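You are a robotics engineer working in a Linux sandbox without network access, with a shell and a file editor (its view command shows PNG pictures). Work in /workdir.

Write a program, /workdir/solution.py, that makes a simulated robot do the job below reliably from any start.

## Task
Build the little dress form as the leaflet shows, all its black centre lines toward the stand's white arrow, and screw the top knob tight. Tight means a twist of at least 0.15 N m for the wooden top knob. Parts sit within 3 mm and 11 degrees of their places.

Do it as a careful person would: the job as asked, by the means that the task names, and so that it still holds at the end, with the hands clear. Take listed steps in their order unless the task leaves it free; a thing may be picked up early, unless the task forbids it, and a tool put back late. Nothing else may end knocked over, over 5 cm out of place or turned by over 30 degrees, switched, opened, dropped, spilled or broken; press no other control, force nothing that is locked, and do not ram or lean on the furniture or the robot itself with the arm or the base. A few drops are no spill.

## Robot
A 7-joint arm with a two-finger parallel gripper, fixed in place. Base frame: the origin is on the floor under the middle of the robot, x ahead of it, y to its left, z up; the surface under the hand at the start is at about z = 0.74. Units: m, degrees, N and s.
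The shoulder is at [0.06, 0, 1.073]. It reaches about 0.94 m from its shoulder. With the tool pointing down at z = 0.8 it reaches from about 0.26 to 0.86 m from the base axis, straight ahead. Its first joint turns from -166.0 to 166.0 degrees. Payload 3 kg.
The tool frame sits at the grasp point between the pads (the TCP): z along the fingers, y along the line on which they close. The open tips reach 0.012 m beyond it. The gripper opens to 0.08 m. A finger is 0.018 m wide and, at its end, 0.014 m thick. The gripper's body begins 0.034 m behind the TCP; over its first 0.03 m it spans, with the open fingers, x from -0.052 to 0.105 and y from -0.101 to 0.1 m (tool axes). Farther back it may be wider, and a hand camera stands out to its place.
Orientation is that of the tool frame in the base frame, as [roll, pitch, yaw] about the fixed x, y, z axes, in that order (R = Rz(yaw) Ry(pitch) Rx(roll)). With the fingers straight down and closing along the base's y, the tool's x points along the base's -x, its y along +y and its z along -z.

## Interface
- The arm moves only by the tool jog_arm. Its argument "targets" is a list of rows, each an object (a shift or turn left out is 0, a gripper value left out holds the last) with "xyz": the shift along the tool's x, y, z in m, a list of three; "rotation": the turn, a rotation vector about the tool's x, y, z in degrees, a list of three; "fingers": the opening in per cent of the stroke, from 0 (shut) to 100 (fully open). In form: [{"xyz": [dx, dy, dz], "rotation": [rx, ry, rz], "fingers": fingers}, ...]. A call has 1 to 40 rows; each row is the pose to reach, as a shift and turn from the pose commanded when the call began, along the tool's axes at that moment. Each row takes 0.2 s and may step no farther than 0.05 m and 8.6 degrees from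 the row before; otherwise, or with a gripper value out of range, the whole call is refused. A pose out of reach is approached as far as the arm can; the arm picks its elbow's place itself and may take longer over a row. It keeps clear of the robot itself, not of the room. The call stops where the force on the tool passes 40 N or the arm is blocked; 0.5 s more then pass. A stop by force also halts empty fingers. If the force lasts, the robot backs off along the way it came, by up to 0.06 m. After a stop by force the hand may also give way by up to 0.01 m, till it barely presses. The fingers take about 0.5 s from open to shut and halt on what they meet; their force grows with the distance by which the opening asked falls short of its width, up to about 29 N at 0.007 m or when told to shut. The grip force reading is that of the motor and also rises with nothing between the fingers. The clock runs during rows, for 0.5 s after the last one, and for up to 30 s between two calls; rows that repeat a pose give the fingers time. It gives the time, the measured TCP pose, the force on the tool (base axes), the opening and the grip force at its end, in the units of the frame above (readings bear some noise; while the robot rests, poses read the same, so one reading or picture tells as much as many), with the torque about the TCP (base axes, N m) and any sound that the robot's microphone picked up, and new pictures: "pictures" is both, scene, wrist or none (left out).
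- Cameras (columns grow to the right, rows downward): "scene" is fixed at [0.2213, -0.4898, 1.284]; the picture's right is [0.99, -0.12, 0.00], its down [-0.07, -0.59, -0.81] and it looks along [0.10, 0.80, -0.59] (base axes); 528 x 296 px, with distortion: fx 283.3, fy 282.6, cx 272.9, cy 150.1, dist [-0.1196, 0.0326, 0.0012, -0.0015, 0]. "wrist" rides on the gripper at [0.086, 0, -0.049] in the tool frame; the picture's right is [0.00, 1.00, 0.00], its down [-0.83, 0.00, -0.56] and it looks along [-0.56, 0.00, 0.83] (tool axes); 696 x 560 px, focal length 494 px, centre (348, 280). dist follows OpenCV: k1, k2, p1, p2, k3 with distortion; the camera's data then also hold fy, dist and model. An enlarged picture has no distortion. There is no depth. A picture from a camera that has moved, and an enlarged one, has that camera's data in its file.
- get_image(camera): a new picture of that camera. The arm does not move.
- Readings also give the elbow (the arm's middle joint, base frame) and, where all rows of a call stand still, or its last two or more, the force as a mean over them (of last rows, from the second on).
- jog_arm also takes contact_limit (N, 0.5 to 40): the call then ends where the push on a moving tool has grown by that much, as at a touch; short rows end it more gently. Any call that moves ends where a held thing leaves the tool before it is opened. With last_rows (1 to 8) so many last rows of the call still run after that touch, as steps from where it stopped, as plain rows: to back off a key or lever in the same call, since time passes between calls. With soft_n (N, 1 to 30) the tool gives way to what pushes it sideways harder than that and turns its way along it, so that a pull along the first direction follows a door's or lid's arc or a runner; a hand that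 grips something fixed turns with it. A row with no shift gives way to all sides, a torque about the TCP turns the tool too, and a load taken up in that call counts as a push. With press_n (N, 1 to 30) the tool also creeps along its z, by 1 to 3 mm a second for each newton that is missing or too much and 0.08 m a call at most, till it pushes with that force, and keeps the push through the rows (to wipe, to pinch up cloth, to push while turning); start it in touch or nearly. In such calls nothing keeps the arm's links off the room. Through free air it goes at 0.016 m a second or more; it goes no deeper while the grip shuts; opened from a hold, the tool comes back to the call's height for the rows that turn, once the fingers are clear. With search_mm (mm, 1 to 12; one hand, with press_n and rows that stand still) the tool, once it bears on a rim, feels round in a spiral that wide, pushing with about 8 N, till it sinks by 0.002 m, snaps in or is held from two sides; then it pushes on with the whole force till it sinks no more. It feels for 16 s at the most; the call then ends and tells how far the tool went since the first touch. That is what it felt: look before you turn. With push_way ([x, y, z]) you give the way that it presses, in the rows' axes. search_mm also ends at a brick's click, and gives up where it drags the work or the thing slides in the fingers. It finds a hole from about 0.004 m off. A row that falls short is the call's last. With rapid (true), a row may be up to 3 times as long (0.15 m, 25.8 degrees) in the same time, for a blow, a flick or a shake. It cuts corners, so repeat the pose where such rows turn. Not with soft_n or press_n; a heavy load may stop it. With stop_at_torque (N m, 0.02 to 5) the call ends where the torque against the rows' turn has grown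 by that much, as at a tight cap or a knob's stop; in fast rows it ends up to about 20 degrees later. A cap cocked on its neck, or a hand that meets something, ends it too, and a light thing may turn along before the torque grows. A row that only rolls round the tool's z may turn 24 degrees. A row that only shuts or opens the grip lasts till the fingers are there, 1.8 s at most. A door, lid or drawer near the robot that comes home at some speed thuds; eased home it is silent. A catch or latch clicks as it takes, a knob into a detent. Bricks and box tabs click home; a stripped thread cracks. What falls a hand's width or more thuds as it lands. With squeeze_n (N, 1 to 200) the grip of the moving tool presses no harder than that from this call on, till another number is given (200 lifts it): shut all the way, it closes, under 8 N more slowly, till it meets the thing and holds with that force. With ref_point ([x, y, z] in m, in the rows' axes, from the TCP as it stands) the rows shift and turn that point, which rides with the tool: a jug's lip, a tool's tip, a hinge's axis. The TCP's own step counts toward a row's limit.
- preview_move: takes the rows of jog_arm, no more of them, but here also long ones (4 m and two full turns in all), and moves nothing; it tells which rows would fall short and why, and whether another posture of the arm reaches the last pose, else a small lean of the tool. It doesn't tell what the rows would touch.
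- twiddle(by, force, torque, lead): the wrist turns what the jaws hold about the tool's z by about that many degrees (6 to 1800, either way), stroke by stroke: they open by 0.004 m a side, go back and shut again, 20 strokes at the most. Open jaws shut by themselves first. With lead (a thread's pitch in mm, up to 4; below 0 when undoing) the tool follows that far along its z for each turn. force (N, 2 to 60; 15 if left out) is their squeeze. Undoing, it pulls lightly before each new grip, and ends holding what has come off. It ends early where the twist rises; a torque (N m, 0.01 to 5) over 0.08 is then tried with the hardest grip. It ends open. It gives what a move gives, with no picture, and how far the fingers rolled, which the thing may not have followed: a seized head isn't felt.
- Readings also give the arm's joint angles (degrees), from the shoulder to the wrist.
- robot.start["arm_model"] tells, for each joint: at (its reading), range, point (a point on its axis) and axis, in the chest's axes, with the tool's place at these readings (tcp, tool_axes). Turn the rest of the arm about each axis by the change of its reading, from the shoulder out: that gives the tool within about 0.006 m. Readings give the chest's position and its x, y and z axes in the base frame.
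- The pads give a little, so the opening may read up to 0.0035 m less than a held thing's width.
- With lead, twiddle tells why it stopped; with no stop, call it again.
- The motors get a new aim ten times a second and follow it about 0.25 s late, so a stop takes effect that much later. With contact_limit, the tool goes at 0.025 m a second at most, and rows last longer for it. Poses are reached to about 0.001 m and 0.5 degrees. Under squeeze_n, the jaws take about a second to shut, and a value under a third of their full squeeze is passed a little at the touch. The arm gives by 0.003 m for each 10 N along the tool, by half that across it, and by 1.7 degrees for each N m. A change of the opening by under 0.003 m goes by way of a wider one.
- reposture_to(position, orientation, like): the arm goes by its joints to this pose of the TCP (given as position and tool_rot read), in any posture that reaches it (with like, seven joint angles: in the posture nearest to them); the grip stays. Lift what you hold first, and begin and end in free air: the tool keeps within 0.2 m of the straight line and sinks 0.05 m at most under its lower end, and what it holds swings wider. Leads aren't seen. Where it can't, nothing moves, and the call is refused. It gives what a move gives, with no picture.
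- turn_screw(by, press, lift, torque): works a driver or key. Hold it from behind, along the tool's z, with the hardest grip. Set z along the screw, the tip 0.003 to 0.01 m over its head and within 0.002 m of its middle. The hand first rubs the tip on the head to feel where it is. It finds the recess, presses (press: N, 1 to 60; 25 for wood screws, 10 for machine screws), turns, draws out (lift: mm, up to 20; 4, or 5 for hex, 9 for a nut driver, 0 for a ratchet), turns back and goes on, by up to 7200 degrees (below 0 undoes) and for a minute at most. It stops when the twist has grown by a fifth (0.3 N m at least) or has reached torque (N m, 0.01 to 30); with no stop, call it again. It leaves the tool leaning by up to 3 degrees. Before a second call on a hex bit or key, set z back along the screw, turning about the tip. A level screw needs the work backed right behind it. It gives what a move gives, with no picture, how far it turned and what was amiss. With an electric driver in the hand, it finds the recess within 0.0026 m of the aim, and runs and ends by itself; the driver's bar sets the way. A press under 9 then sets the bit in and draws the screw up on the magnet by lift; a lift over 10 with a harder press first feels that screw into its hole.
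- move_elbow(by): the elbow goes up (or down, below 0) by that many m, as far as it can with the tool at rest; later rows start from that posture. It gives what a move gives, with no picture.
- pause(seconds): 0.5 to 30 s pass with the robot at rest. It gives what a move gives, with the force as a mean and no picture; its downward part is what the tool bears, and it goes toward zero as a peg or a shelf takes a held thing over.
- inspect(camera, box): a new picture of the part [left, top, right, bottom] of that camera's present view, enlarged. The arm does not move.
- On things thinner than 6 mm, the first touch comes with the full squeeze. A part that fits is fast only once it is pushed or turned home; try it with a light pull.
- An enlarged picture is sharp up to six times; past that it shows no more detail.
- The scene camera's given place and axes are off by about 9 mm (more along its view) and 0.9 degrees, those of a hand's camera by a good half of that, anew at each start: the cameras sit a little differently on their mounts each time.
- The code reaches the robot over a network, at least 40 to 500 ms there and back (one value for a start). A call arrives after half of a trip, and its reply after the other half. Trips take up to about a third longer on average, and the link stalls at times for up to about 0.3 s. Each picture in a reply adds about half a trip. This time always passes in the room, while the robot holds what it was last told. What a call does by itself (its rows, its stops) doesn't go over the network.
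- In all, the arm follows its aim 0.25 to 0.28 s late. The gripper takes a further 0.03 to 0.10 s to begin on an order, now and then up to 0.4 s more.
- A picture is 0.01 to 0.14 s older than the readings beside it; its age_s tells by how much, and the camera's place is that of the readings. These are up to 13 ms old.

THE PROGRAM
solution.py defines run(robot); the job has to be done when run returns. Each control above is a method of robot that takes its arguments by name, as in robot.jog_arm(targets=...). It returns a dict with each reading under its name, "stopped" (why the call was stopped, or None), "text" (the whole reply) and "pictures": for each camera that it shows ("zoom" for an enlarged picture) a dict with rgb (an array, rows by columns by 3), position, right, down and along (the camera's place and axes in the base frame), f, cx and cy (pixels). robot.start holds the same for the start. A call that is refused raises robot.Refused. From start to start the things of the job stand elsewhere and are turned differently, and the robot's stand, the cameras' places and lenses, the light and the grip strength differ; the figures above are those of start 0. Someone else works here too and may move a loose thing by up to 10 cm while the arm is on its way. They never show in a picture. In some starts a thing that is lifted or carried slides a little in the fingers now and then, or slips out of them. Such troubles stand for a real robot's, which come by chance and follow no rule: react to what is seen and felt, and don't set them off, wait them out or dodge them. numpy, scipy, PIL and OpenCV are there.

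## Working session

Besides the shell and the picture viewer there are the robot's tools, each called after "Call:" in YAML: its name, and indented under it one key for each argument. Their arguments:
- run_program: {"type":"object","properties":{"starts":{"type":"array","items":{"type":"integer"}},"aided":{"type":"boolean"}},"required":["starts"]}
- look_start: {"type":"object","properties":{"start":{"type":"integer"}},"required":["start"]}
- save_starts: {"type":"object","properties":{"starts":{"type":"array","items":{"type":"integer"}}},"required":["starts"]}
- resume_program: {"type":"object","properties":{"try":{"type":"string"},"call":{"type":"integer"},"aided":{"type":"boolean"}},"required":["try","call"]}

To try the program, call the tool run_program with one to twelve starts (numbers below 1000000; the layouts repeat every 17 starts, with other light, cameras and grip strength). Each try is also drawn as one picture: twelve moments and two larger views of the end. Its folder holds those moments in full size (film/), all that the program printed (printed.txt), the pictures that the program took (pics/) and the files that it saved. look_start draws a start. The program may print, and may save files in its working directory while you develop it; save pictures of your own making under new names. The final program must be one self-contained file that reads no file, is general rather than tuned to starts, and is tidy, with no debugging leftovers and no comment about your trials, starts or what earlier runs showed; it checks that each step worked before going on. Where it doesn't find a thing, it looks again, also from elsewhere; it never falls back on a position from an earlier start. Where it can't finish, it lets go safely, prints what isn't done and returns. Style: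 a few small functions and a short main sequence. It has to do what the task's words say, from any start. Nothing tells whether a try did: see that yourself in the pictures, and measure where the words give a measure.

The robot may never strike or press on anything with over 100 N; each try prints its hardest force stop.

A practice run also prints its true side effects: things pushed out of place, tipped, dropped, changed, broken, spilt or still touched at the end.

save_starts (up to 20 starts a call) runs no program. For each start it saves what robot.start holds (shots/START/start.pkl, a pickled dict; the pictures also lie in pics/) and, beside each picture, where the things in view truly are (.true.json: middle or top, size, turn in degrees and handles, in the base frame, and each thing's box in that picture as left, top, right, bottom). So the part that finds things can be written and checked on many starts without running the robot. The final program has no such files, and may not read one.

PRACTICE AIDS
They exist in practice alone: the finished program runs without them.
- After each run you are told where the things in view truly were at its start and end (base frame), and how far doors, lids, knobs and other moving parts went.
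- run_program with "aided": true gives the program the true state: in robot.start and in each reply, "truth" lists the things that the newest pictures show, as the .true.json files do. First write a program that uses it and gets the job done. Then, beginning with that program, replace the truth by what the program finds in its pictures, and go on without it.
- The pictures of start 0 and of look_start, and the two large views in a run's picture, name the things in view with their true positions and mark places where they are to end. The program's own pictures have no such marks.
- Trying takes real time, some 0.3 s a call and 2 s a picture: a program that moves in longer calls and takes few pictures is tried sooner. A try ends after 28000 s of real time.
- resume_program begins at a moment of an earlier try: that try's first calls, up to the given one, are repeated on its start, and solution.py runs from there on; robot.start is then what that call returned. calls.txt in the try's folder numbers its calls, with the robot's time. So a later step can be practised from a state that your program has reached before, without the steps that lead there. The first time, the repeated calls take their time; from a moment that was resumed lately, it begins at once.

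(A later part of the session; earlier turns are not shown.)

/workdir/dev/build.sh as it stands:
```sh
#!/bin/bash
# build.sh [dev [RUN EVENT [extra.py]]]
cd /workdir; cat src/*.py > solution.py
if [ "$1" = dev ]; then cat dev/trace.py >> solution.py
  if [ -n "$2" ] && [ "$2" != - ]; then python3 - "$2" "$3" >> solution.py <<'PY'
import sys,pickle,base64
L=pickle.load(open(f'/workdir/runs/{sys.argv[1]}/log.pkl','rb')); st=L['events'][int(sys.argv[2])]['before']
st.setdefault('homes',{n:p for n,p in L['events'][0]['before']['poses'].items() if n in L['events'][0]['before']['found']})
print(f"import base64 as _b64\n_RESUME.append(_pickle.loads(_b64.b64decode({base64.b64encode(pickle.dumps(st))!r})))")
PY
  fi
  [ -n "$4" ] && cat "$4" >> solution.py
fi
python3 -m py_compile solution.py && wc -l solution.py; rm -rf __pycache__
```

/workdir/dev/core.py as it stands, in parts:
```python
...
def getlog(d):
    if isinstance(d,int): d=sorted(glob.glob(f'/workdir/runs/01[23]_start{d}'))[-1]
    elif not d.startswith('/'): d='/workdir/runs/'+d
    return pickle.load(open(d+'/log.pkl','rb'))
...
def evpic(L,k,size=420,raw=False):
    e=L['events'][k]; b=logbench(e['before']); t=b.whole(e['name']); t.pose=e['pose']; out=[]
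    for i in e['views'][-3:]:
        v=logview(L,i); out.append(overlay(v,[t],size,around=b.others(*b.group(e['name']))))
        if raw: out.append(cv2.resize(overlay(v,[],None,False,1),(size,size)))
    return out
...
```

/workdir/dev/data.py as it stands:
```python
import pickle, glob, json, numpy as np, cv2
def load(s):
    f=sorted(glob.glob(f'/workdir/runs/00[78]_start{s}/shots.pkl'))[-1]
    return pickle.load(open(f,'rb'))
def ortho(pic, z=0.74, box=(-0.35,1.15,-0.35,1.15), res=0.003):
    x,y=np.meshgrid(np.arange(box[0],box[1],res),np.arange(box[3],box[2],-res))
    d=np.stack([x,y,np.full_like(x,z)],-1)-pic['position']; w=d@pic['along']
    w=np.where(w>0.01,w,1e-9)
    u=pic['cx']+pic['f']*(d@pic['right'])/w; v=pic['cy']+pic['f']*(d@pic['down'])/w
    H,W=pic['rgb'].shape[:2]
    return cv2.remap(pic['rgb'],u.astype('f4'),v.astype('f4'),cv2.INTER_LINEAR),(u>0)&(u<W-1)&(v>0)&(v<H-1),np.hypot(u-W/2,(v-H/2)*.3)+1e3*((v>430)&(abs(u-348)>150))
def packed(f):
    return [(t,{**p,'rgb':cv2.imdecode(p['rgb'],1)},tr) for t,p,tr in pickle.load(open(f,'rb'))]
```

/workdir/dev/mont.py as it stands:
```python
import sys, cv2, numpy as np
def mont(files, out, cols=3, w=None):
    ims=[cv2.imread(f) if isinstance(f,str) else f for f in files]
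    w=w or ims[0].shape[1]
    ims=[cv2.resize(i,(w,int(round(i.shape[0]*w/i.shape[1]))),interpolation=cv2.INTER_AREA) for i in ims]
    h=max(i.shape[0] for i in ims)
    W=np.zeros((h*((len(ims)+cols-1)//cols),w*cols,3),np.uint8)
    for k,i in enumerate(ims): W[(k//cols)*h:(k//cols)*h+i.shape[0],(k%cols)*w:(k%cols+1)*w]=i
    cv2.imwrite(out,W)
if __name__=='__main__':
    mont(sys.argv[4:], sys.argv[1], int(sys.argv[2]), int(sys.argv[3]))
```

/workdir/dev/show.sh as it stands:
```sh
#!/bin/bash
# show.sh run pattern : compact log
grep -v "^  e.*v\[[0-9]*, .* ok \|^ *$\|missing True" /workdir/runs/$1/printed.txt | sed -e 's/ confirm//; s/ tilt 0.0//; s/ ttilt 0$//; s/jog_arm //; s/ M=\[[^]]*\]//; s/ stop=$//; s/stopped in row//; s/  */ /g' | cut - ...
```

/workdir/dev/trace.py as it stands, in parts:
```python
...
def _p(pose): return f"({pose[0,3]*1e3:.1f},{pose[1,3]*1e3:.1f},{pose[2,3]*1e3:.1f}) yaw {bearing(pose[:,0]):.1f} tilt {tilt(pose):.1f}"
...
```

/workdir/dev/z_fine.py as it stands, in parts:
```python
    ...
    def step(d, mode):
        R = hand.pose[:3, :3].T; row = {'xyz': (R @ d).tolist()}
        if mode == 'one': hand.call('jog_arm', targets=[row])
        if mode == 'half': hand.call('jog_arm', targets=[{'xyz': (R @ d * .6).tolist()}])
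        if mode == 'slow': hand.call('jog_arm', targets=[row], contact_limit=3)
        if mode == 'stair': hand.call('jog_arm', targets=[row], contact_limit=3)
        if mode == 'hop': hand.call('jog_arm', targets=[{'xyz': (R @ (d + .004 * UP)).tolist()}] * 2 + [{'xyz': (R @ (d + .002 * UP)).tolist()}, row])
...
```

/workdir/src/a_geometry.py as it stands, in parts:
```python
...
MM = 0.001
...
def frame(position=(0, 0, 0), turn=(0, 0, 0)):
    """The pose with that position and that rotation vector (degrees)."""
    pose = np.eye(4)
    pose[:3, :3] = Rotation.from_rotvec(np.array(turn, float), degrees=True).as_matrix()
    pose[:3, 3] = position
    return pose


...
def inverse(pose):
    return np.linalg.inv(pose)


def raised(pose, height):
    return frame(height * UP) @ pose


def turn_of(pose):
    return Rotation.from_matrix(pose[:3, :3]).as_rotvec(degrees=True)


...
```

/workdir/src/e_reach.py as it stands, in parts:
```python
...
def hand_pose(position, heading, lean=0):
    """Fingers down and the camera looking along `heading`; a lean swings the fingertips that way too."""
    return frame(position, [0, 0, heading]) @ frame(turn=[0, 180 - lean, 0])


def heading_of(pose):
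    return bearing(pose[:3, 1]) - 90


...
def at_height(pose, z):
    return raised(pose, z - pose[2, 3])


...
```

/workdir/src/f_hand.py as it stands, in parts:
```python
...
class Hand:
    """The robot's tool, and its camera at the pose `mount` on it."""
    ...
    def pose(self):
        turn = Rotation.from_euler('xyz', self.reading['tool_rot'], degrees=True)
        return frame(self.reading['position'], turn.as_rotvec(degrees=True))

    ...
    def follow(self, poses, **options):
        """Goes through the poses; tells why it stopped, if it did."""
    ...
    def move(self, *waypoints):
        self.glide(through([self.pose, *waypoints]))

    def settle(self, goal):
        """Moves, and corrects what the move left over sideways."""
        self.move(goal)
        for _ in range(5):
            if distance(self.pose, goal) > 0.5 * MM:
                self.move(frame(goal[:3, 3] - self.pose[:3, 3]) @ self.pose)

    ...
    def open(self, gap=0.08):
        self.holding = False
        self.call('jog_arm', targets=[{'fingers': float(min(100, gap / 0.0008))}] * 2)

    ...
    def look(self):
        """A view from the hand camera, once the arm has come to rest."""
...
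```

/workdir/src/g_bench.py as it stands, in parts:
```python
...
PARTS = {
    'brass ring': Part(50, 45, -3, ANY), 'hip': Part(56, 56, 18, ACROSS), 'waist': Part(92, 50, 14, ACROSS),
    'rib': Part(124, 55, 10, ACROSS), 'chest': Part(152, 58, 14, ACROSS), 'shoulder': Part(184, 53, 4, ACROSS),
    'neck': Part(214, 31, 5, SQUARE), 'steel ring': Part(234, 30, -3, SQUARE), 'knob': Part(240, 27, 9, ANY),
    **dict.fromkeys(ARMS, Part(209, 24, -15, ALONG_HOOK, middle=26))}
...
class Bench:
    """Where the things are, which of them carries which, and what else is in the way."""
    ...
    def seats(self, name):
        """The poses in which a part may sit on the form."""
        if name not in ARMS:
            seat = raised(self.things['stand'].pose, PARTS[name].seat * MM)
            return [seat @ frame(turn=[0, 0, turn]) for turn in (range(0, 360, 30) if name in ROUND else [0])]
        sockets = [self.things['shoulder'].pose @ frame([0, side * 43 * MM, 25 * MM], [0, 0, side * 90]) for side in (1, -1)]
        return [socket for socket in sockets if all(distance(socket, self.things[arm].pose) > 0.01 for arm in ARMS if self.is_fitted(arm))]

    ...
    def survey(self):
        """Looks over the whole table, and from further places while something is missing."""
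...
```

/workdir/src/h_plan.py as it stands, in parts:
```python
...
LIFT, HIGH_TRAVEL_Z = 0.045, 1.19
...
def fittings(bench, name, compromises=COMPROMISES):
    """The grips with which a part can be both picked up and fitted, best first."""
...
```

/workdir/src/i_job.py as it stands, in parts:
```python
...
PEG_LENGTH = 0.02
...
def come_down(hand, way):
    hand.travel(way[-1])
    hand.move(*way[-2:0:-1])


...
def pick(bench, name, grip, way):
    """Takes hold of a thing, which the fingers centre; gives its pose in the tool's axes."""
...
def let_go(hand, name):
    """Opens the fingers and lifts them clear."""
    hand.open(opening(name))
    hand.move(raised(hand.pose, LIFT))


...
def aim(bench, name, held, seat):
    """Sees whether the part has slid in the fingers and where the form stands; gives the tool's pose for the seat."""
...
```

```bash
cd /workdir; grep "OFF\|grip\|search\|first arm\|^(\|CRASH" runs/024_start58/printed.txt | sed 's/jog_arm {[^}]*}//; s/stop=.*row//' | cut -c1-190
```

```text
grip (26.0,0.0,-14.9) yaw -0.0 tilt 8.0 -180.0
  e5 #30 confirm first arm v[9] ok 0.73 (746.9,238.6,900.0) yaw 164.7 tilt 2.2 step [ 0.1  0.  -0. ] [-0.   0.  -0.2] | err [ 0.3 -0.7] dz -0.0 dyaw -0.3 ttilt 3
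  e7 #32 confirm first arm v[10] ok 0.63 (747.4,239.0,900.0) yaw 164.8 tilt 2.2 step [-0.  0.  0.] [-0.1 -0.  -0.1] | err [ 0.8 -0.1] dz -0.0 dyaw -0.2 ttilt 3
  e8 #42 confirm first arm v[11] ok 0.69 (513.0,123.4,996.0) yaw 24.1 tilt 1.3 step [-0.3 -0.7  2.2] [-0.  -1.3  1.4] | err [ 0.6 -0.5] dz 2.0 dyaw 2.1 ttilt 1
    #45 t=929  p=[535.1, 131.9, 933.3] F=[0.5, 0.1, 0.8] M=[0.03, -0.02, 0.02] gap=0.0231 j7=-183.5  3: it sank and bears again, or is held from two sides
OFF (0, 0) ended at [-0.7 -1.3  1.8] ([0.526, 0.129, 0.884], 19.0, 2)
    #50 t=940  p=[535.3, 132.9, 944.4] F=[-0.4, 0.3, -0.4] M=[0.04, -0.03, 0.01] gap=0.0231 j7=-183.7  3: it sank and bears again, or is held from two sides
OFF (2, 0) ended at [-0.1 -0.5 12.9] ([0.524, 0.129, 0.896], 20.0, 4)
    #56 t=953  p=[535.0, 133.7, 943.3] F=[0.5, -0.2, 1.4] M=[0.02, -0.03, 0.07] gap=0.0231 j7=-184.9  3: it sank and bears again, or is held from two sides
OFF (0, 2) ended at [-0.1  0.4 11.8] ([0.523, 0.129, 0.896], 22.0, 6)
    #62 t=965  p=[534.9, 132.9, 943.9] F=[1.2, -0.4, -0.8] M=[0.0, -0.04, 0.02] gap=0.0231 j7=-184.4  3: it sank and bears again, or is held from two sides
OFF (-2, 0) ended at [-0.5 -0.3 12.4] ([0.522, 0.128, 0.896], 22.0, 7)
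    #66 t=973  p=[535.5, 131.6, 943.5] F=[0.8, -0.1, 1.5] M=[0.05, -0.06, 0.03] gap=0.0231 j7=-184.3  3: it sank and bears again, or is held from two sides
OFF (0, -2) ended at [-0.4 -1.7 12. ] ([0.524, 0.128, 0.895], 20.0, 5)
    #70 t=984  p=[535.4, 133.1, 943.6] F=[0.9, -0.3, -1.4] M=[0.0, -0.02, 0.0] gap=0.0231 j7=-185.5  3: it sank and bears again, or is held from two sides
OFF (2, 2) ended at [ 0.1 -0.3 12.1] ([0.522, 0.128, 0.896], 22.0, 7)
    #76 t=997  p=[535.6, 132.4, 944.3] F=[-0.4, 0.6, 0.6] M=[0.04, -0.04, -0.04] gap=0.0231 j7=-184.8  3: it sank and bears again, or is held from two sides
OFF (-2.5, 2) ended at [-0.  -1.  12.8] ([0.52, 0.126, 0.898], 22.0, 10)
    #85 t=1013  p=[535.4, 131.8, 943.8] F=[-0.3, -0.4, 0.8] M=[0.03, 0.02, 0.06] gap=0.0231 j7=-184.7  3: it sank and bears again, or is held from two sides
([0.522, 0.128, 0.897], 22.0, 7)
```

```bash
cd /workdir; cat > dev/x_peg.py <<'EOF'

def _arm():
    t = min([t for t in _TRUTH if t['name'] == 'padded arm'], key=lambda t: -t['centre'][2]); return t['centre'], t['yaw'], t['tilt']
def _run0(robot):
    bench = Bench(Hand(robot)); hand = bench.hand
    bench.survey(); name = 'first arm'
    PARTS[name].fingertips = -28
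    f = next(fittings(bench, name)); print('grip', _p(f.grip), heading_of(f.grip))
    held = pick(bench, name, f.grip, f.way_out)
    hand.move(raised(hand.pose, LIFT), *f.way_out[2:]); come_down(hand, f.way_in)
    goal = aim(bench, name, held, f.seat); S = bench.seats(name)[f.seat]
    def tell(w):
        d = (hand.pose[:3, 3] - goal[:3, 3]) @ S[:3, :3] / MM
        hand.look(); print('OFF', w, off, 'ended at', d.round(1), turn_of(inverse(S) @ hand.pose @ inverse(goal) @ S).round(1), _arm())
    for off, how in [((2, 0), 'turn'), ((0, 2), 'soft'), ((-2, 0), 'turn'), ((0, -2), 'soft'), ((2, 2), 'turn')]:
        hand.settle(raised(frame(S[:3, :2] @ np.array(off) * MM) @ goal, PEG_LENGTH + 3 * MM))
        hand.follow([hand.pose] * 3, press_n=4, search_mm=4, push_way=hand.down); tell('search')
        if how == 'turn':
            C = raised(S, -4 * MM)
            hand.follow([C @ frame(turn=[0, -a, 0]) @ inverse(C) @ hand.pose for a in np.linspace(0, 6, 20)], press_n=4, push_way=hand.down)
        else:
            hand.follow([hand.pose] * 20, press_n=5, soft_n=1, push_way=hand.down)
        tell(how)
        hand.move(at_height(hand.pose, goal[2, 3] + PEG_LENGTH + 5 * MM))
    hand.settle(raised(goal, PEG_LENGTH + 3 * MM)); hand.follow([hand.pose] * 3, press_n=4, search_mm=4, push_way=hand.down)
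    let_go(hand, name); tell('loose')
    hand.open(0); P_ = S @ hand_pose(MM * np.array([2, 0, 17]), 180, 15)
    hand.move(raised(P_, 0.05)); hand.settle(raised(P_, 0.022)); hand.follow([hand.pose] * 20, press_n=4, push_way=hand.down); print('PRESS', (hand.pose[2, 3] - P_[2, 3]) / MM)
    hand.move(raised(P_, 0.05)); tell('pressed')
EOF
dev/build.sh dev 023_start58 57 dev/x_peg.py
```

```text
1403 solution.py
```

Call:
resume_program:
  try: "023_start58"
  call: 267
  aided: true

```text
start 58: the program ran to its end; ended at 1051 s after 90 calls; force stops 0; side effects: none; picture: runs/025_start58/film.png
truly, at the start (base frame, m): form stand middle [0.472, 0.108, 0.864], turned -156.0 degrees; brass seat ring middle [0.591, 0.221, 0.751], turned 125.0 degrees; hip section middle [0.335, 0.365, 0.758], turned 176.0 degrees; waist section middle [0.607, 0.019, 0.756], turned -31.0 degrees; rib section middle [0.511, 0.334, 0.754], turned -103.0 degrees; chest section middle [0.783, 0.081, 0.756], turned -154.0 degrees; shoulder section middle [0.374, 0.512, 0.755], turned -114.0 degrees; neck section middle [0.313, 0.255, 0.75], turned -2.0 degrees; steel neck ring middle [0.631, 0.163, 0.751], turned 125.0 degrees; padded arm middle [0.793, 0.226, 0.835], turned -15.0 degrees; padded arm middle [0.733, 0.243, 0.835], turned 165.0 degrees; wooden top knob middle [0.223, 0.393, 0.755], turned -128.0 degrees; dress form leaflet middle [0.484, 0.678, 0.873], turned -43.0 degrees; yellow fly weight middle [0.166, 0.668, 0.753], turned 135.0 degrees; thick washer middle [0.091, 0.6, 0.755], turned -45.0 degrees; yellow fly weight middle [0.223, 0.725, 0.753], turned 135.0 degrees
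truly, at the end (base frame, m): form stand middle [0.472, 0.108, 0.864], turned -156.0 degrees; hip section middle [0.472, 0.108, 0.814], turned -157.0 degrees; waist section middle [0.473, 0.108, 0.848], turned -157.0 degrees; rib section middle [0.473, 0.108, 0.878], turned -157.0 degrees; chest section middle [0.472, 0.108, 0.907], turned -158.0 degrees; shoulder section middle [0.473, 0.108, 0.938], turned -158.0 degrees; neck section middle [0.472, 0.108, 0.963], turned -160.0 degrees; steel neck ring middle [0.472, 0.108, 0.976], turned -132.0 degrees; padded arm middle [0.793, 0.227, 0.835], turned -15.0 degrees; padded arm middle [0.526, 0.129, 0.884], turned 22.0 degrees; wooden top knob middle [0.472, 0.108, 0.995], turned -80.0 degrees; ring rest middle [0.609, 0.194, 0.744], turned -55.0 degrees; arm rest middle [0.763, 0.235, 0.82], turned -15.0 degrees
```

```bash
cd /workdir; grep "OFF\|PRESS\|press_n\|^(\|CRASH" runs/025_start58/printed.txt | sed 's/jog_arm {[^}]*}//; s/stop=.*row//; s/gap=.*j7=[-0-9.]*//' | cut -c1-150
```

```text
    #45 t=928  p=[536.0, 133.2, 933.1] F=[-0.1, 0.0, 0.6] M=[0.01, 0.01, 0.01]   3: it sank and bears again, or is held from two sides
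OFF search (2, 0) ended at [-0.4 -0.7 -1.5] [-0.1 -0.   0.3] ([0.526, 0.129, 0.884], 22.0, 2)
    #47 t=935  p=[536.7, 133.5, 934.8] F=[-3.1, -1.8, 4.0] M=[-0.05, 0.11, -0.01]  stop=
OFF turn (2, 0) ended at [ 0.4 -0.7  0.2] [-0.1 -5.6  0.2] ([0.529, 0.131, 0.885], 22.0, 2)
    #51 t=946  p=[536.3, 133.3, 937.2] F=[-0.5, -0.8, -1.2] M=[0.01, -0.06, 0.01]   3: it sank and bears again, or is held from two sides
OFF search (0, 2) ended at [-0.1 -0.7  2.6] [ 0.  -0.5  0.2] ([0.525, 0.129, 0.889], 22.0, 4)
    #53 t=953  p=[536.3, 133.3, 933.9] F=[-2.6, 0.0, 3.7] M=[0.04, -0.1, -0.01]  stop=
OFF soft (0, 2) ended at [-0.1 -0.7 -0.7] [-0.3 -0.3  0.2] ([0.525, 0.129, 0.885], 22.0, 3)
    #57 t=964  p=[535.9, 133.2, 934.8] F=[-0.3, 0.8, 0.1] M=[0.05, -0.06, 0.02]   3: it sank and bears again, or is held from two sides
OFF search (-2, 0) ended at [-0.5 -0.6  0.2] [ 0.2 -0.   0.4] ([0.525, 0.129, 0.886], 22.0, 3)
    #59 t=971  p=[536.7, 133.6, 934.3] F=[-2.6, -0.3, 2.8] M=[-0.07, 0.17, 0.03]  stop=
OFF turn (-2, 0) ended at [ 0.4 -0.6 -0.3] [ 0.1 -5.5  0.4] ([0.529, 0.131, 0.885], 22.0, 1)
    #63 t=986  p=[536.7, 132.2, 936.7] F=[-0.1, -0.3, -0.1] M=[0.07, -0.14, 0.03]   3: it sank and bears again, or is held from two sides
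OFF search (0, -2) ended at [-0.1 -1.9  2.1] [-0.1 -0.3 -1. ] ([0.525, 0.128, 0.888], 20.0, 4)
    #65 t=993  p=[536.9, 132.0, 934.7] F=[0.3, 1.5, 3.2] M=[0.03, -0.04, -0.02]  stop=
OFF soft (0, -2) ended at [-0.  -2.1  0.1] [-0.3  0.  -0.9] ([0.525, 0.127, 0.886], 20.0, 4)
    #70 t=1005  p=[536.3, 133.3, 934.3] F=[0.6, 0.2, 0.2] M=[0.02, -0.05, -0.03]   3: it sank and bears again, or is held from two sides
OFF search (2, 2) ended at [-0.1 -0.7 -0.3] [ 0.1 -0.2  0.5] ([0.525, 0.129, 0.886], 22.0, 3)
    #72 t=1012  p=[536.9, 133.2, 934.2] F=[-1.7, -1.0, 3.7] M=[-0.09, 0.14, 0.03]  stop=
OFF turn (2, 2) ended at [ 0.4 -1.  -0.4] [ 0.3 -5.8  0.3] ([0.529, 0.13, 0.885], 22.0, 1)
    #76 t=1028  p=[536.3, 133.4, 936.5] F=[0.3, 0.3, 0.7] M=[0.06, -0.18, -0.02]   3: it sank and bears again, or is held from two sides
OFF loose (2, 2) ended at [-0.6  0.3 46.9] [-0.5 -0.5  0.7] ([0.526, 0.129, 0.884], 22.0, 2)
    #88 t=1048  p=[513.9, 125.3, 965.6] F=[-0.5, -0.8, 5.1] M=[0.02, -0.02, 0.02]  stop=
PRESS -0.400000000000178
OFF pressed (2, 2) ended at [-24.8   0.2  80.1] [-0.1  6.   0.3] ([0.526, 0.129, 0.884], 22.0, 2)
```

```bash
cd /workdir; grep "confirm chest" runs/023_start60/printed.txt | head -5 | cut -c1-200; grep "confirm hip" runs/023_start64/printed.txt | head -5| cut -c1-200; cat > dev/t.py <<'EOF'
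exec(open('dev/core.py').read())
ims=[]
L=getlog('023_start64'); ims+=evpic(L,70,480); k=[i for i,e in enumerate(L['events']) if e.get('name')=='hip']; ims+=evpic(L,k[1],480)
L=getlog('023_start57'); ims+=evpic(L,89,480)
L=getlog('023_start60'); k=[i for i,e in enumerate(L['events']) if e.get('name')=='chest' and not e['ok']]; ims+=evpic(L,k[0],480,True)
L=getlog('023_start58'); ims+=evpic(L,66,480)[-1:]
mont(ims,'m.png',3)
EOF
python3 dev/t.py
```

```text
  e27 #141 confirm chest v[25] NO 0.00 (707.2,125.2,740.0) yaw -89.8 tilt 0.0 step [ 0. -0.  0.] [ 0.  0. -0.] | err [0.2 0.2] dz 0.0 dyaw 0.2 ttilt 0
  e31 #168 confirm chest v[32, 33, 34] ok 0.77 (707.0,125.3,740.0) yaw -90.4 tilt 0.0 step [-0.1 -0.2  0. ] [ 0.   0.  -0.5] | err [-0.   0.3] dz 0.0 dyaw -0.4 ttilt 0
  e37 #172 confirm chest v[35] NO 0.00 (706.9,125.3,740.0) yaw -90.3 tilt 0.0 step [0. 0. 0.] [0. 0. 0.] | err [-0.1  0.3] dz 0.0 dyaw -0.3 ttilt 0
  e41 #202 confirm chest v[42, 43, 44] ok 0.77 (706.9,125.3,740.0) yaw -89.8 tilt 0.0 step [ 0.1 -0.1  0. ] [0.  0.  0.5] | err [-0.1  0.3] dz 0.0 dyaw 0.2 ttilt 0
  e47 #206 confirm chest v[45] NO 0.00 (706.8,125.3,740.0) yaw -89.9 tilt 0.0 step [-0.  0.  0.] [0. 0. 0.] | err [-0.2  0.3] dz 0.0 dyaw 0.1 ttilt 0
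  e9 #61 confirm hip v[12] ok 0.74 (157.7,719.0,740.0) yaw 63.7 tilt 0.0 step [ 0.6 -0.4  0. ] [ 0.   0.  -0.1] | err [ 0.7 -0. ] dz 0.0 dyaw 179.7 ttilt 0
  e10 #63 confirm hip v[13] ok 0.63 (157.0,718.6,740.0) yaw 64.1 tilt 0.0 step [-0.7  0.4  0. ] [0.  0.  0.4] | err [-0.  -0.4] dz 0.0 dyaw -179.9 ttilt 0
  e11 #73 confirm hip v[14] ok 0.57 (500.7,534.6,1005.2) yaw -153.4 tilt 0.5 step [ 0.  -0.  -0.4] [ 0. -0.  0.] | err [-0.3  0.6] dz 0.2 dyaw -179.4 ttilt 0
  e14 #86 confirm hip v[15] ok 0.73 (500.8,534.1,794.5) yaw -153.7 tilt 0.0 step [-0.  -0.1 -1.5] [ 0.   0.  -0.4] | err [-0.2  0.1] dz -1.5 dyaw -179.7 ttilt 0
```

View /workdir/m.png

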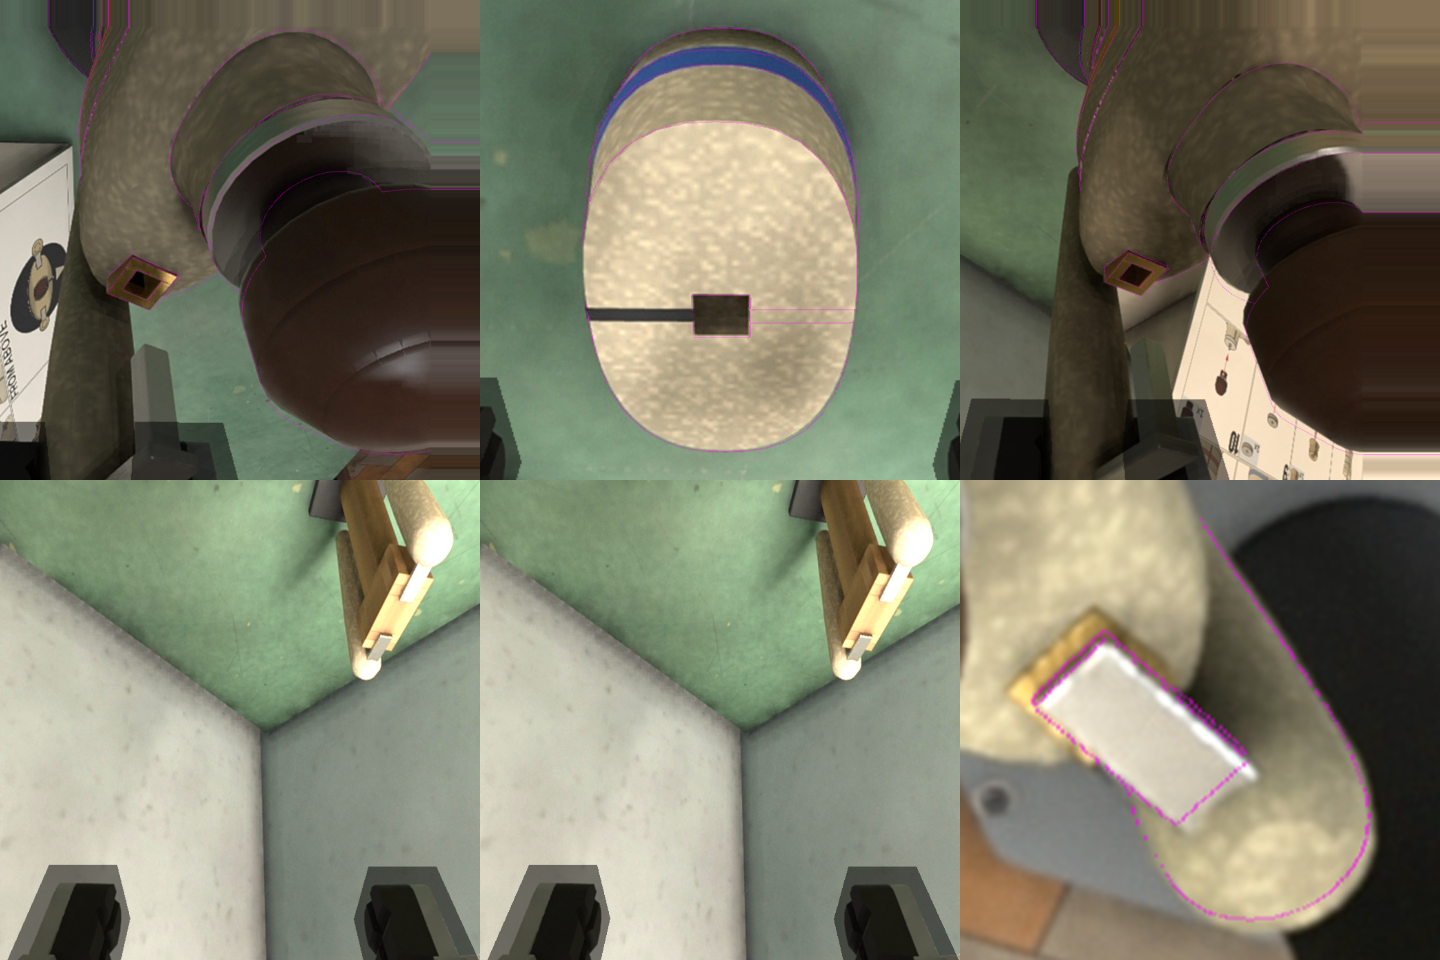

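```bash
cd /workdir; dev/show.sh 023_start57 | grep -B7 "does not go" | sed 's/gap=[0-9.]* j7=[-0-9.]*//; s/ t=[0-9]*//' | cut -c1-175;  dev/show.sh 023_start63 | grep -B9 -A6 "steel ring: it" | sed 's/gap=[0-9.]* j7=[-0-9.]*//; s/ t=[0-9]*//' | cut -c1-175; cat > dev/t.py <<'EOF'
import re,glob,collections
D=collections.defaultdict(list)
for f in glob.glob('/workdir/runs/023_*/printed.txt'):
    for l in open(f):
        m=re.search(r'confirm (.*) v\[(.*)\] (ok|NO) ([.\d]+) \(.*,([.\d]+)\) yaw.* tilt ([.\d]+) step.* dz ([-.\d]+)',l)
        if m and 785<float(m[5])<985 and float(m[6])==0 and 'arm' not in m[1]: D[m[1],',' in m[2]].append(f'{m[4][1:]}/{float(m[7]):.0f}')
for k,v in sorted(D.items()): print(k,' '.join(v))
EOF
python3 dev/t.py
```

```text
 #142 {'contact_limit': 4} p=[141.1, 644.6, 764.3] F=[0.0, 0.1, -0.4] 
 #144 {} p=[142.9, 645.3, 762.5] F=[0.6, -0.2, 3.0] 
 e25 #148 rib v[27] ok 0.50 (555.6,478.9,1002.9) yaw 153.6 tilt 0.1 step [ 0. 0. -2.1] [0. 0. 0.] | err [-1.4 -0.1] dz 0.9 dyaw -0.4 ttilt 4
 e26 #148 stand v[27] ok 0.70 (554.9,479.7,740.0) yaw 153.5 step [0.2 0.1 0. ] [ 0. 0. -0.3] | err [-0.1 -0.3] dz 0.0 dyaw -0.5
 #155 {'contact_limit': 3} p=[554.2, 478.8, 994.9] F=[-0.3, -0.1, -0.5]  stop= 2: contact
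 #156 {'press_n': 4, 'search_mm': 4} p=[553.8, 479.8, 979.5] F=[0.8, 0.3, 0.3]  stop= 3: it sank and bears again, or is held from two sides
 #161 {'contact_limit': 3} p=[140.2, 648.2, 765.6] F=[-0.1, 0.1, 0.3]  stop= 2: contact
rib: it does not go onto the post
--
 #240 {'contact_limit': 4} p=[746.9, 179.2, 767.7] F=[0.8, 0.2, -1.2] 
 #242 {} p=[746.5, 181.8, 765.8] F=[0.0, -0.9, 0.2] 
 e44 #247 chest v[43] NO 0.36 (554.5,480.4,1002.3) yaw 153.9 tilt 0.3 step [ 0. 0. -3.4] [-0. -0. -0.] | err [0.5 0.4] dz 0.3 dyaw -0.1 ttilt 4
 e45 #247 stand v[43] ok 0.69 (554.9,479.8,740.0) yaw 154.6 step [0.2 0. 0. ] [0. 0. 0.3] | err [-0.1 -0.2] dz 0.0 dyaw 0.6
 #251 {'contact_limit': 3} p=[554.8, 478.2, 998.2] F=[-1.8, 0.9, -1.3]  stop= 1: contact
 #252 {'press_n': 4, 'search_mm': 4} p=[554.3, 479.1, 981.1] F=[0.9, -0.1, 0.6]  stop= 3: it sank and bears again, or is held from two sides
 #258 {'contact_limit': 3} p=[748.6, 179.2, 769.4] F=[-0.4, -0.3, 0.2]  stop= 2: contact
chest: it does not go onto the post
 e50 #239 steel ring v[43] ok 0.50 (446.0,345.5,748.0) yaw -33.8 step [ 0.1 -0.1 0. ] [ 0. 0. -0.] | err [-0. -0.5] dz 0.0 dyaw -89.8
 #242 {'contact_limit': 4} p=[445.5, 344.8, 759.2] F=[0.2, -0.1, -1.0] 
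 #244 {} p=[445.6, 345.9, 756.6] F=[-0.3, 0.3, -0.3] 
 e51 #249 steel ring v[44] NO 0.14 (331.0,518.0,1004.8) yaw 93.4 tilt 0.3 step [ 0. -0. -2.3] [-0. -0. 0.] | err [ 1. -0.] dz -2.2 dyaw -89.6
 e52 #249 stand v[44] ok 0.56 (330.6,518.8,740.0) yaw 153.0 step [-0.5 -0.3 0. ] [ 0. 0. -0.1] | err [0.6 0.8] dz 0.0 dyaw 0.0
 #253 {'contact_limit': 3} p=[330.7, 519.2, 986.4] F=[0.6, -0.2, 0.0] 
 e53 #258 stand v[45] ok 0.55 (330.4,518.6,740.0) yaw 153.0 step [-0.5 -0. 0. ] [ 0. 0. -0.1] | err [0.4 0.6] dz 0.0 dyaw -0.0
 e54 #258 steel ring v[45] NO 0.40 (330.4,518.5,974.0) yaw 93.0 step [-0.1 0.1 0. ] [0. 0. 0.] | err [ 0.4 -0.5] dz 0.0 dyaw -90.0
 e56 #267 steel ring v[46, 47, 48] NO 0.43 (330.1,518.7,972.8) yaw 92.9 step [ 0.1 0.3 -1.2] [ 0. 0. -0.] | err [ 0.1 -0.3] dz -1.2 dyaw -90.1
steel ring: it does not sit in its place
 e62 #291 steel ring v[53, 54, 55] NO 0.14 (447.6,345.5,748.0) yaw -33.7 step [1.8 0.1 0. ] [0. 0. 0.] | err [ 117.6 -173.5] dz -226.0 dyaw 143.3
 mount [3.34 0.47 6.79] [0.35 0.25 0.03] 7 views [0.65, 0.62, 0.74, 0.74]
 e65 survey 6s table (579.8,-12.0,740.0) yaw 44.8 [0.576 1.236]
 e66 #294 knob v[56] ok 0.79 (374.7,240.7,740.0) yaw -135.6 step [-0.3 0.4 0. ] [ 0. 0. -0.] | err [-0.3 -0.3] dz 0.0 dyaw -46.6
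 e67 #296 knob v[57] ok 0.61 (374.9,240.8,740.0) yaw -135.6 step [-0.2 0.1 0. ] [ 0. 0. -0.] | err [-0.1 -0.2] dz 0.0 dyaw -46.6
 #303 {'contact_limit': 4} p=[373.9, 240.2, 761.9] F=[0.1, 0.2, -0.6] 
('brass ring', False) .71/-0 .65/-0 .82/-2 .72/-2 .77/-1 .78/-2 .43/0 .60/-4
('brass ring', True) .47/-2
('chest', False) .82/-0 .78/-1 .77/-1 .83/-0 .72/-1 .75/-1 .73/-1
('hip', False) .79/-1 .79/-0 .73/-2 .78/-1 .77/-0 .75/-2 .75/-2
('hip', True) .76/0
('knob', False) .69/-2 .63/-3 .57/-2 .72/-3 .57/-2 .66/-2 .68/-1
('knob', True) .62/-2
('neck', False) .77/-1 .70/-0 .73/-1 .64/-1 .72/-1 .62/-0 .72/-0
('rib', False) .79/-1 .83/-1 .81/-1 .85/-1 .82/-0 .73/-1 .74/-1 .78/-1
('shoulder', False) .70/-0 .59/-1 .68/-1 .55/-0 .67/-1 .61/-0 .58/-0
('steel ring', False) .51/-0 .68/-2 .61/-2 .55/-1 .55/-0 .40/0 .41/-0
('steel ring', True) .43/-1 .46/-0 .44/-1
('waist', False) .74/-1 .70/-0 .77/-1 .68/-0 .76/-0 .66/-1 .70/-0
('waist', True) .80/1
```

```bash
cd /workdir
cat runs/*/printed.txt | grep -o "stopped in row [0-9]*: [^;]*\|stop=.*" | sed 's/.*row [0-9]*: //; s/[0-9.]\+/N/g' | sort | uniq -c | sort -rn | head -20
```

```text
    309 stop=
    161 stop=None
    154 contact
     88 it sank and bears again, or is held from two sides
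     19 the force on the tool changed by as much as was asked; the commanded pose now lies on the row's line, as far along as the tool got
     15 it sank and bears again, or is held from two sides; the commanded pose is now the measured one
     11 the force on the tool changed by as much as was asked; the commanded pose now lies on the row's line, as far along as the tool got bottom N
      8 stop=the twist at the wrist rose to the torque asked for
      6 the held thing left the tool
      5 stop=the jaws are shut, and hold nothing
      2 stop=None bottom N
      1 the held thing left the tool; the commanded pose is now the measured one
      1 the force on the tool passed its limit at N N (the readings are from after the stop); the commanded pose is now the measured one
      1 stop=the grip shut on nothing
      1 stop=None t: N
```

```bash
cd /workdir && ls && wc -l src/*.py dev/*.py && cat dev/build.sh
```

```text
dev
lay.py
leaf.png
m.png
m_scene.png
pics
runs
shots
solution.py
src
start0
    74 src/a_geometry.py
   125 src/b_shapes.py
   173 src/c_vision.py
   136 src/d_table.py
   117 src/e_reach.py
   123 src/f_hand.py
   206 src/g_bench.py
   115 src/h_plan.py
   224 src/i_job.py
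     7 src/z_run.py
    65 dev/aid1.py
    25 dev/aidlib.py
    42 dev/base.py
    84 dev/core.py
    41 dev/core0.py
    13 dev/data.py
    48 dev/exp2.py
    24 dev/exp3.py
    48 dev/exp4.py
    26 dev/exp5.py
    26 dev/exp6.py
    23 dev/fit.py
     9 dev/m1.py
    12 dev/m2.py
    15 dev/m3.py
    13 dev/m4.py
    24 dev/m5.py
    10 dev/m6.py
    17 dev/m7.py
     7 dev/m8.py
    11 dev/mont.py
    12 dev/n1.py
    20 dev/n2.py
    16 dev/n3.py
    19 dev/n4.py
    21 dev/n5.py
     9 dev/reach.py
    13 dev/stitch.py
     6 dev/sub.py
     7 dev/t.py
    72 dev/trace.py
    16 dev/v1.py
     5 dev/v2.py
    18 dev/v3.py
     8 dev/v4.py
    13 dev/x_armviews.py
    29 dev/x_peg.py
    16 dev/z_elbow.py
    22 dev/z_fine.py
     5 dev/z_survey.py
  2210 total
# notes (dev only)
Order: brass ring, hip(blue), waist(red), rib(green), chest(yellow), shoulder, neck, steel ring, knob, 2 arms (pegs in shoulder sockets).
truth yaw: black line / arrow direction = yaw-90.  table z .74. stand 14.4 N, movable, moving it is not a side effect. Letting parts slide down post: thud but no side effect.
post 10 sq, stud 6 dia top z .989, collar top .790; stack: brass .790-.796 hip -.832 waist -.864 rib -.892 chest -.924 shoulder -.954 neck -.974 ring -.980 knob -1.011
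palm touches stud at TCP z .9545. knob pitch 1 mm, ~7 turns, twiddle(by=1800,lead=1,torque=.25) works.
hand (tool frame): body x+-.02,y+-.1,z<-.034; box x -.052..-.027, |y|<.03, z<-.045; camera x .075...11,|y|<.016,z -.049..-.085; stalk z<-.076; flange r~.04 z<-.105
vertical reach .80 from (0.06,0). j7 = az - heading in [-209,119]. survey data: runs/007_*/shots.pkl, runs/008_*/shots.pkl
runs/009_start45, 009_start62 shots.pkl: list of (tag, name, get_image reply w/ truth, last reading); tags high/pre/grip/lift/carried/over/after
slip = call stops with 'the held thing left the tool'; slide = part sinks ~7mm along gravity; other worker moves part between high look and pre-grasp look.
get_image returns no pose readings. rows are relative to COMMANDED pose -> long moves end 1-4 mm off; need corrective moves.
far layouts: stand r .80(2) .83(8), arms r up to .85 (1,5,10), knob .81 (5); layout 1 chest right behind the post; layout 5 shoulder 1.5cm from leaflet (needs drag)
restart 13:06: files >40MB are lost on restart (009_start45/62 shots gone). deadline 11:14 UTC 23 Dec
#!/bin/bash
# build.sh [dev [RUN EVENT [extra.py]]]
cd /workdir; cat src/*.py > solution.py
if [ "$1" = dev ]; then cat dev/trace.py >> solution.py
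  if [ -n "$2" ] && [ "$2" != - ]; then python3 - "$2" "$3" >> solution.py <<'PY'
import sys,pickle,base64
L=pickle.load(open(f'/workdir/runs/{sys.argv[1]}/log.pkl','rb')); st=L['events'][int(sys.argv[2])]['before']
st.setdefault('homes',{n:p for n,p in L['events'][0]['before']['poses'].items() if n in L['events'][0]['before']['found']})
print(f"import base64 as _b64\n_RESUME.append(_pickle.loads(_b64.b64decode({base64.b64encode(pickle.dumps(st))!r})))")
PY
  fi
  [ -n "$4" ] && cat "$4" >> solution.py
fi
python3 -m py_compile solution.py && wc -l solution.py; rm -rf __pycache__
```

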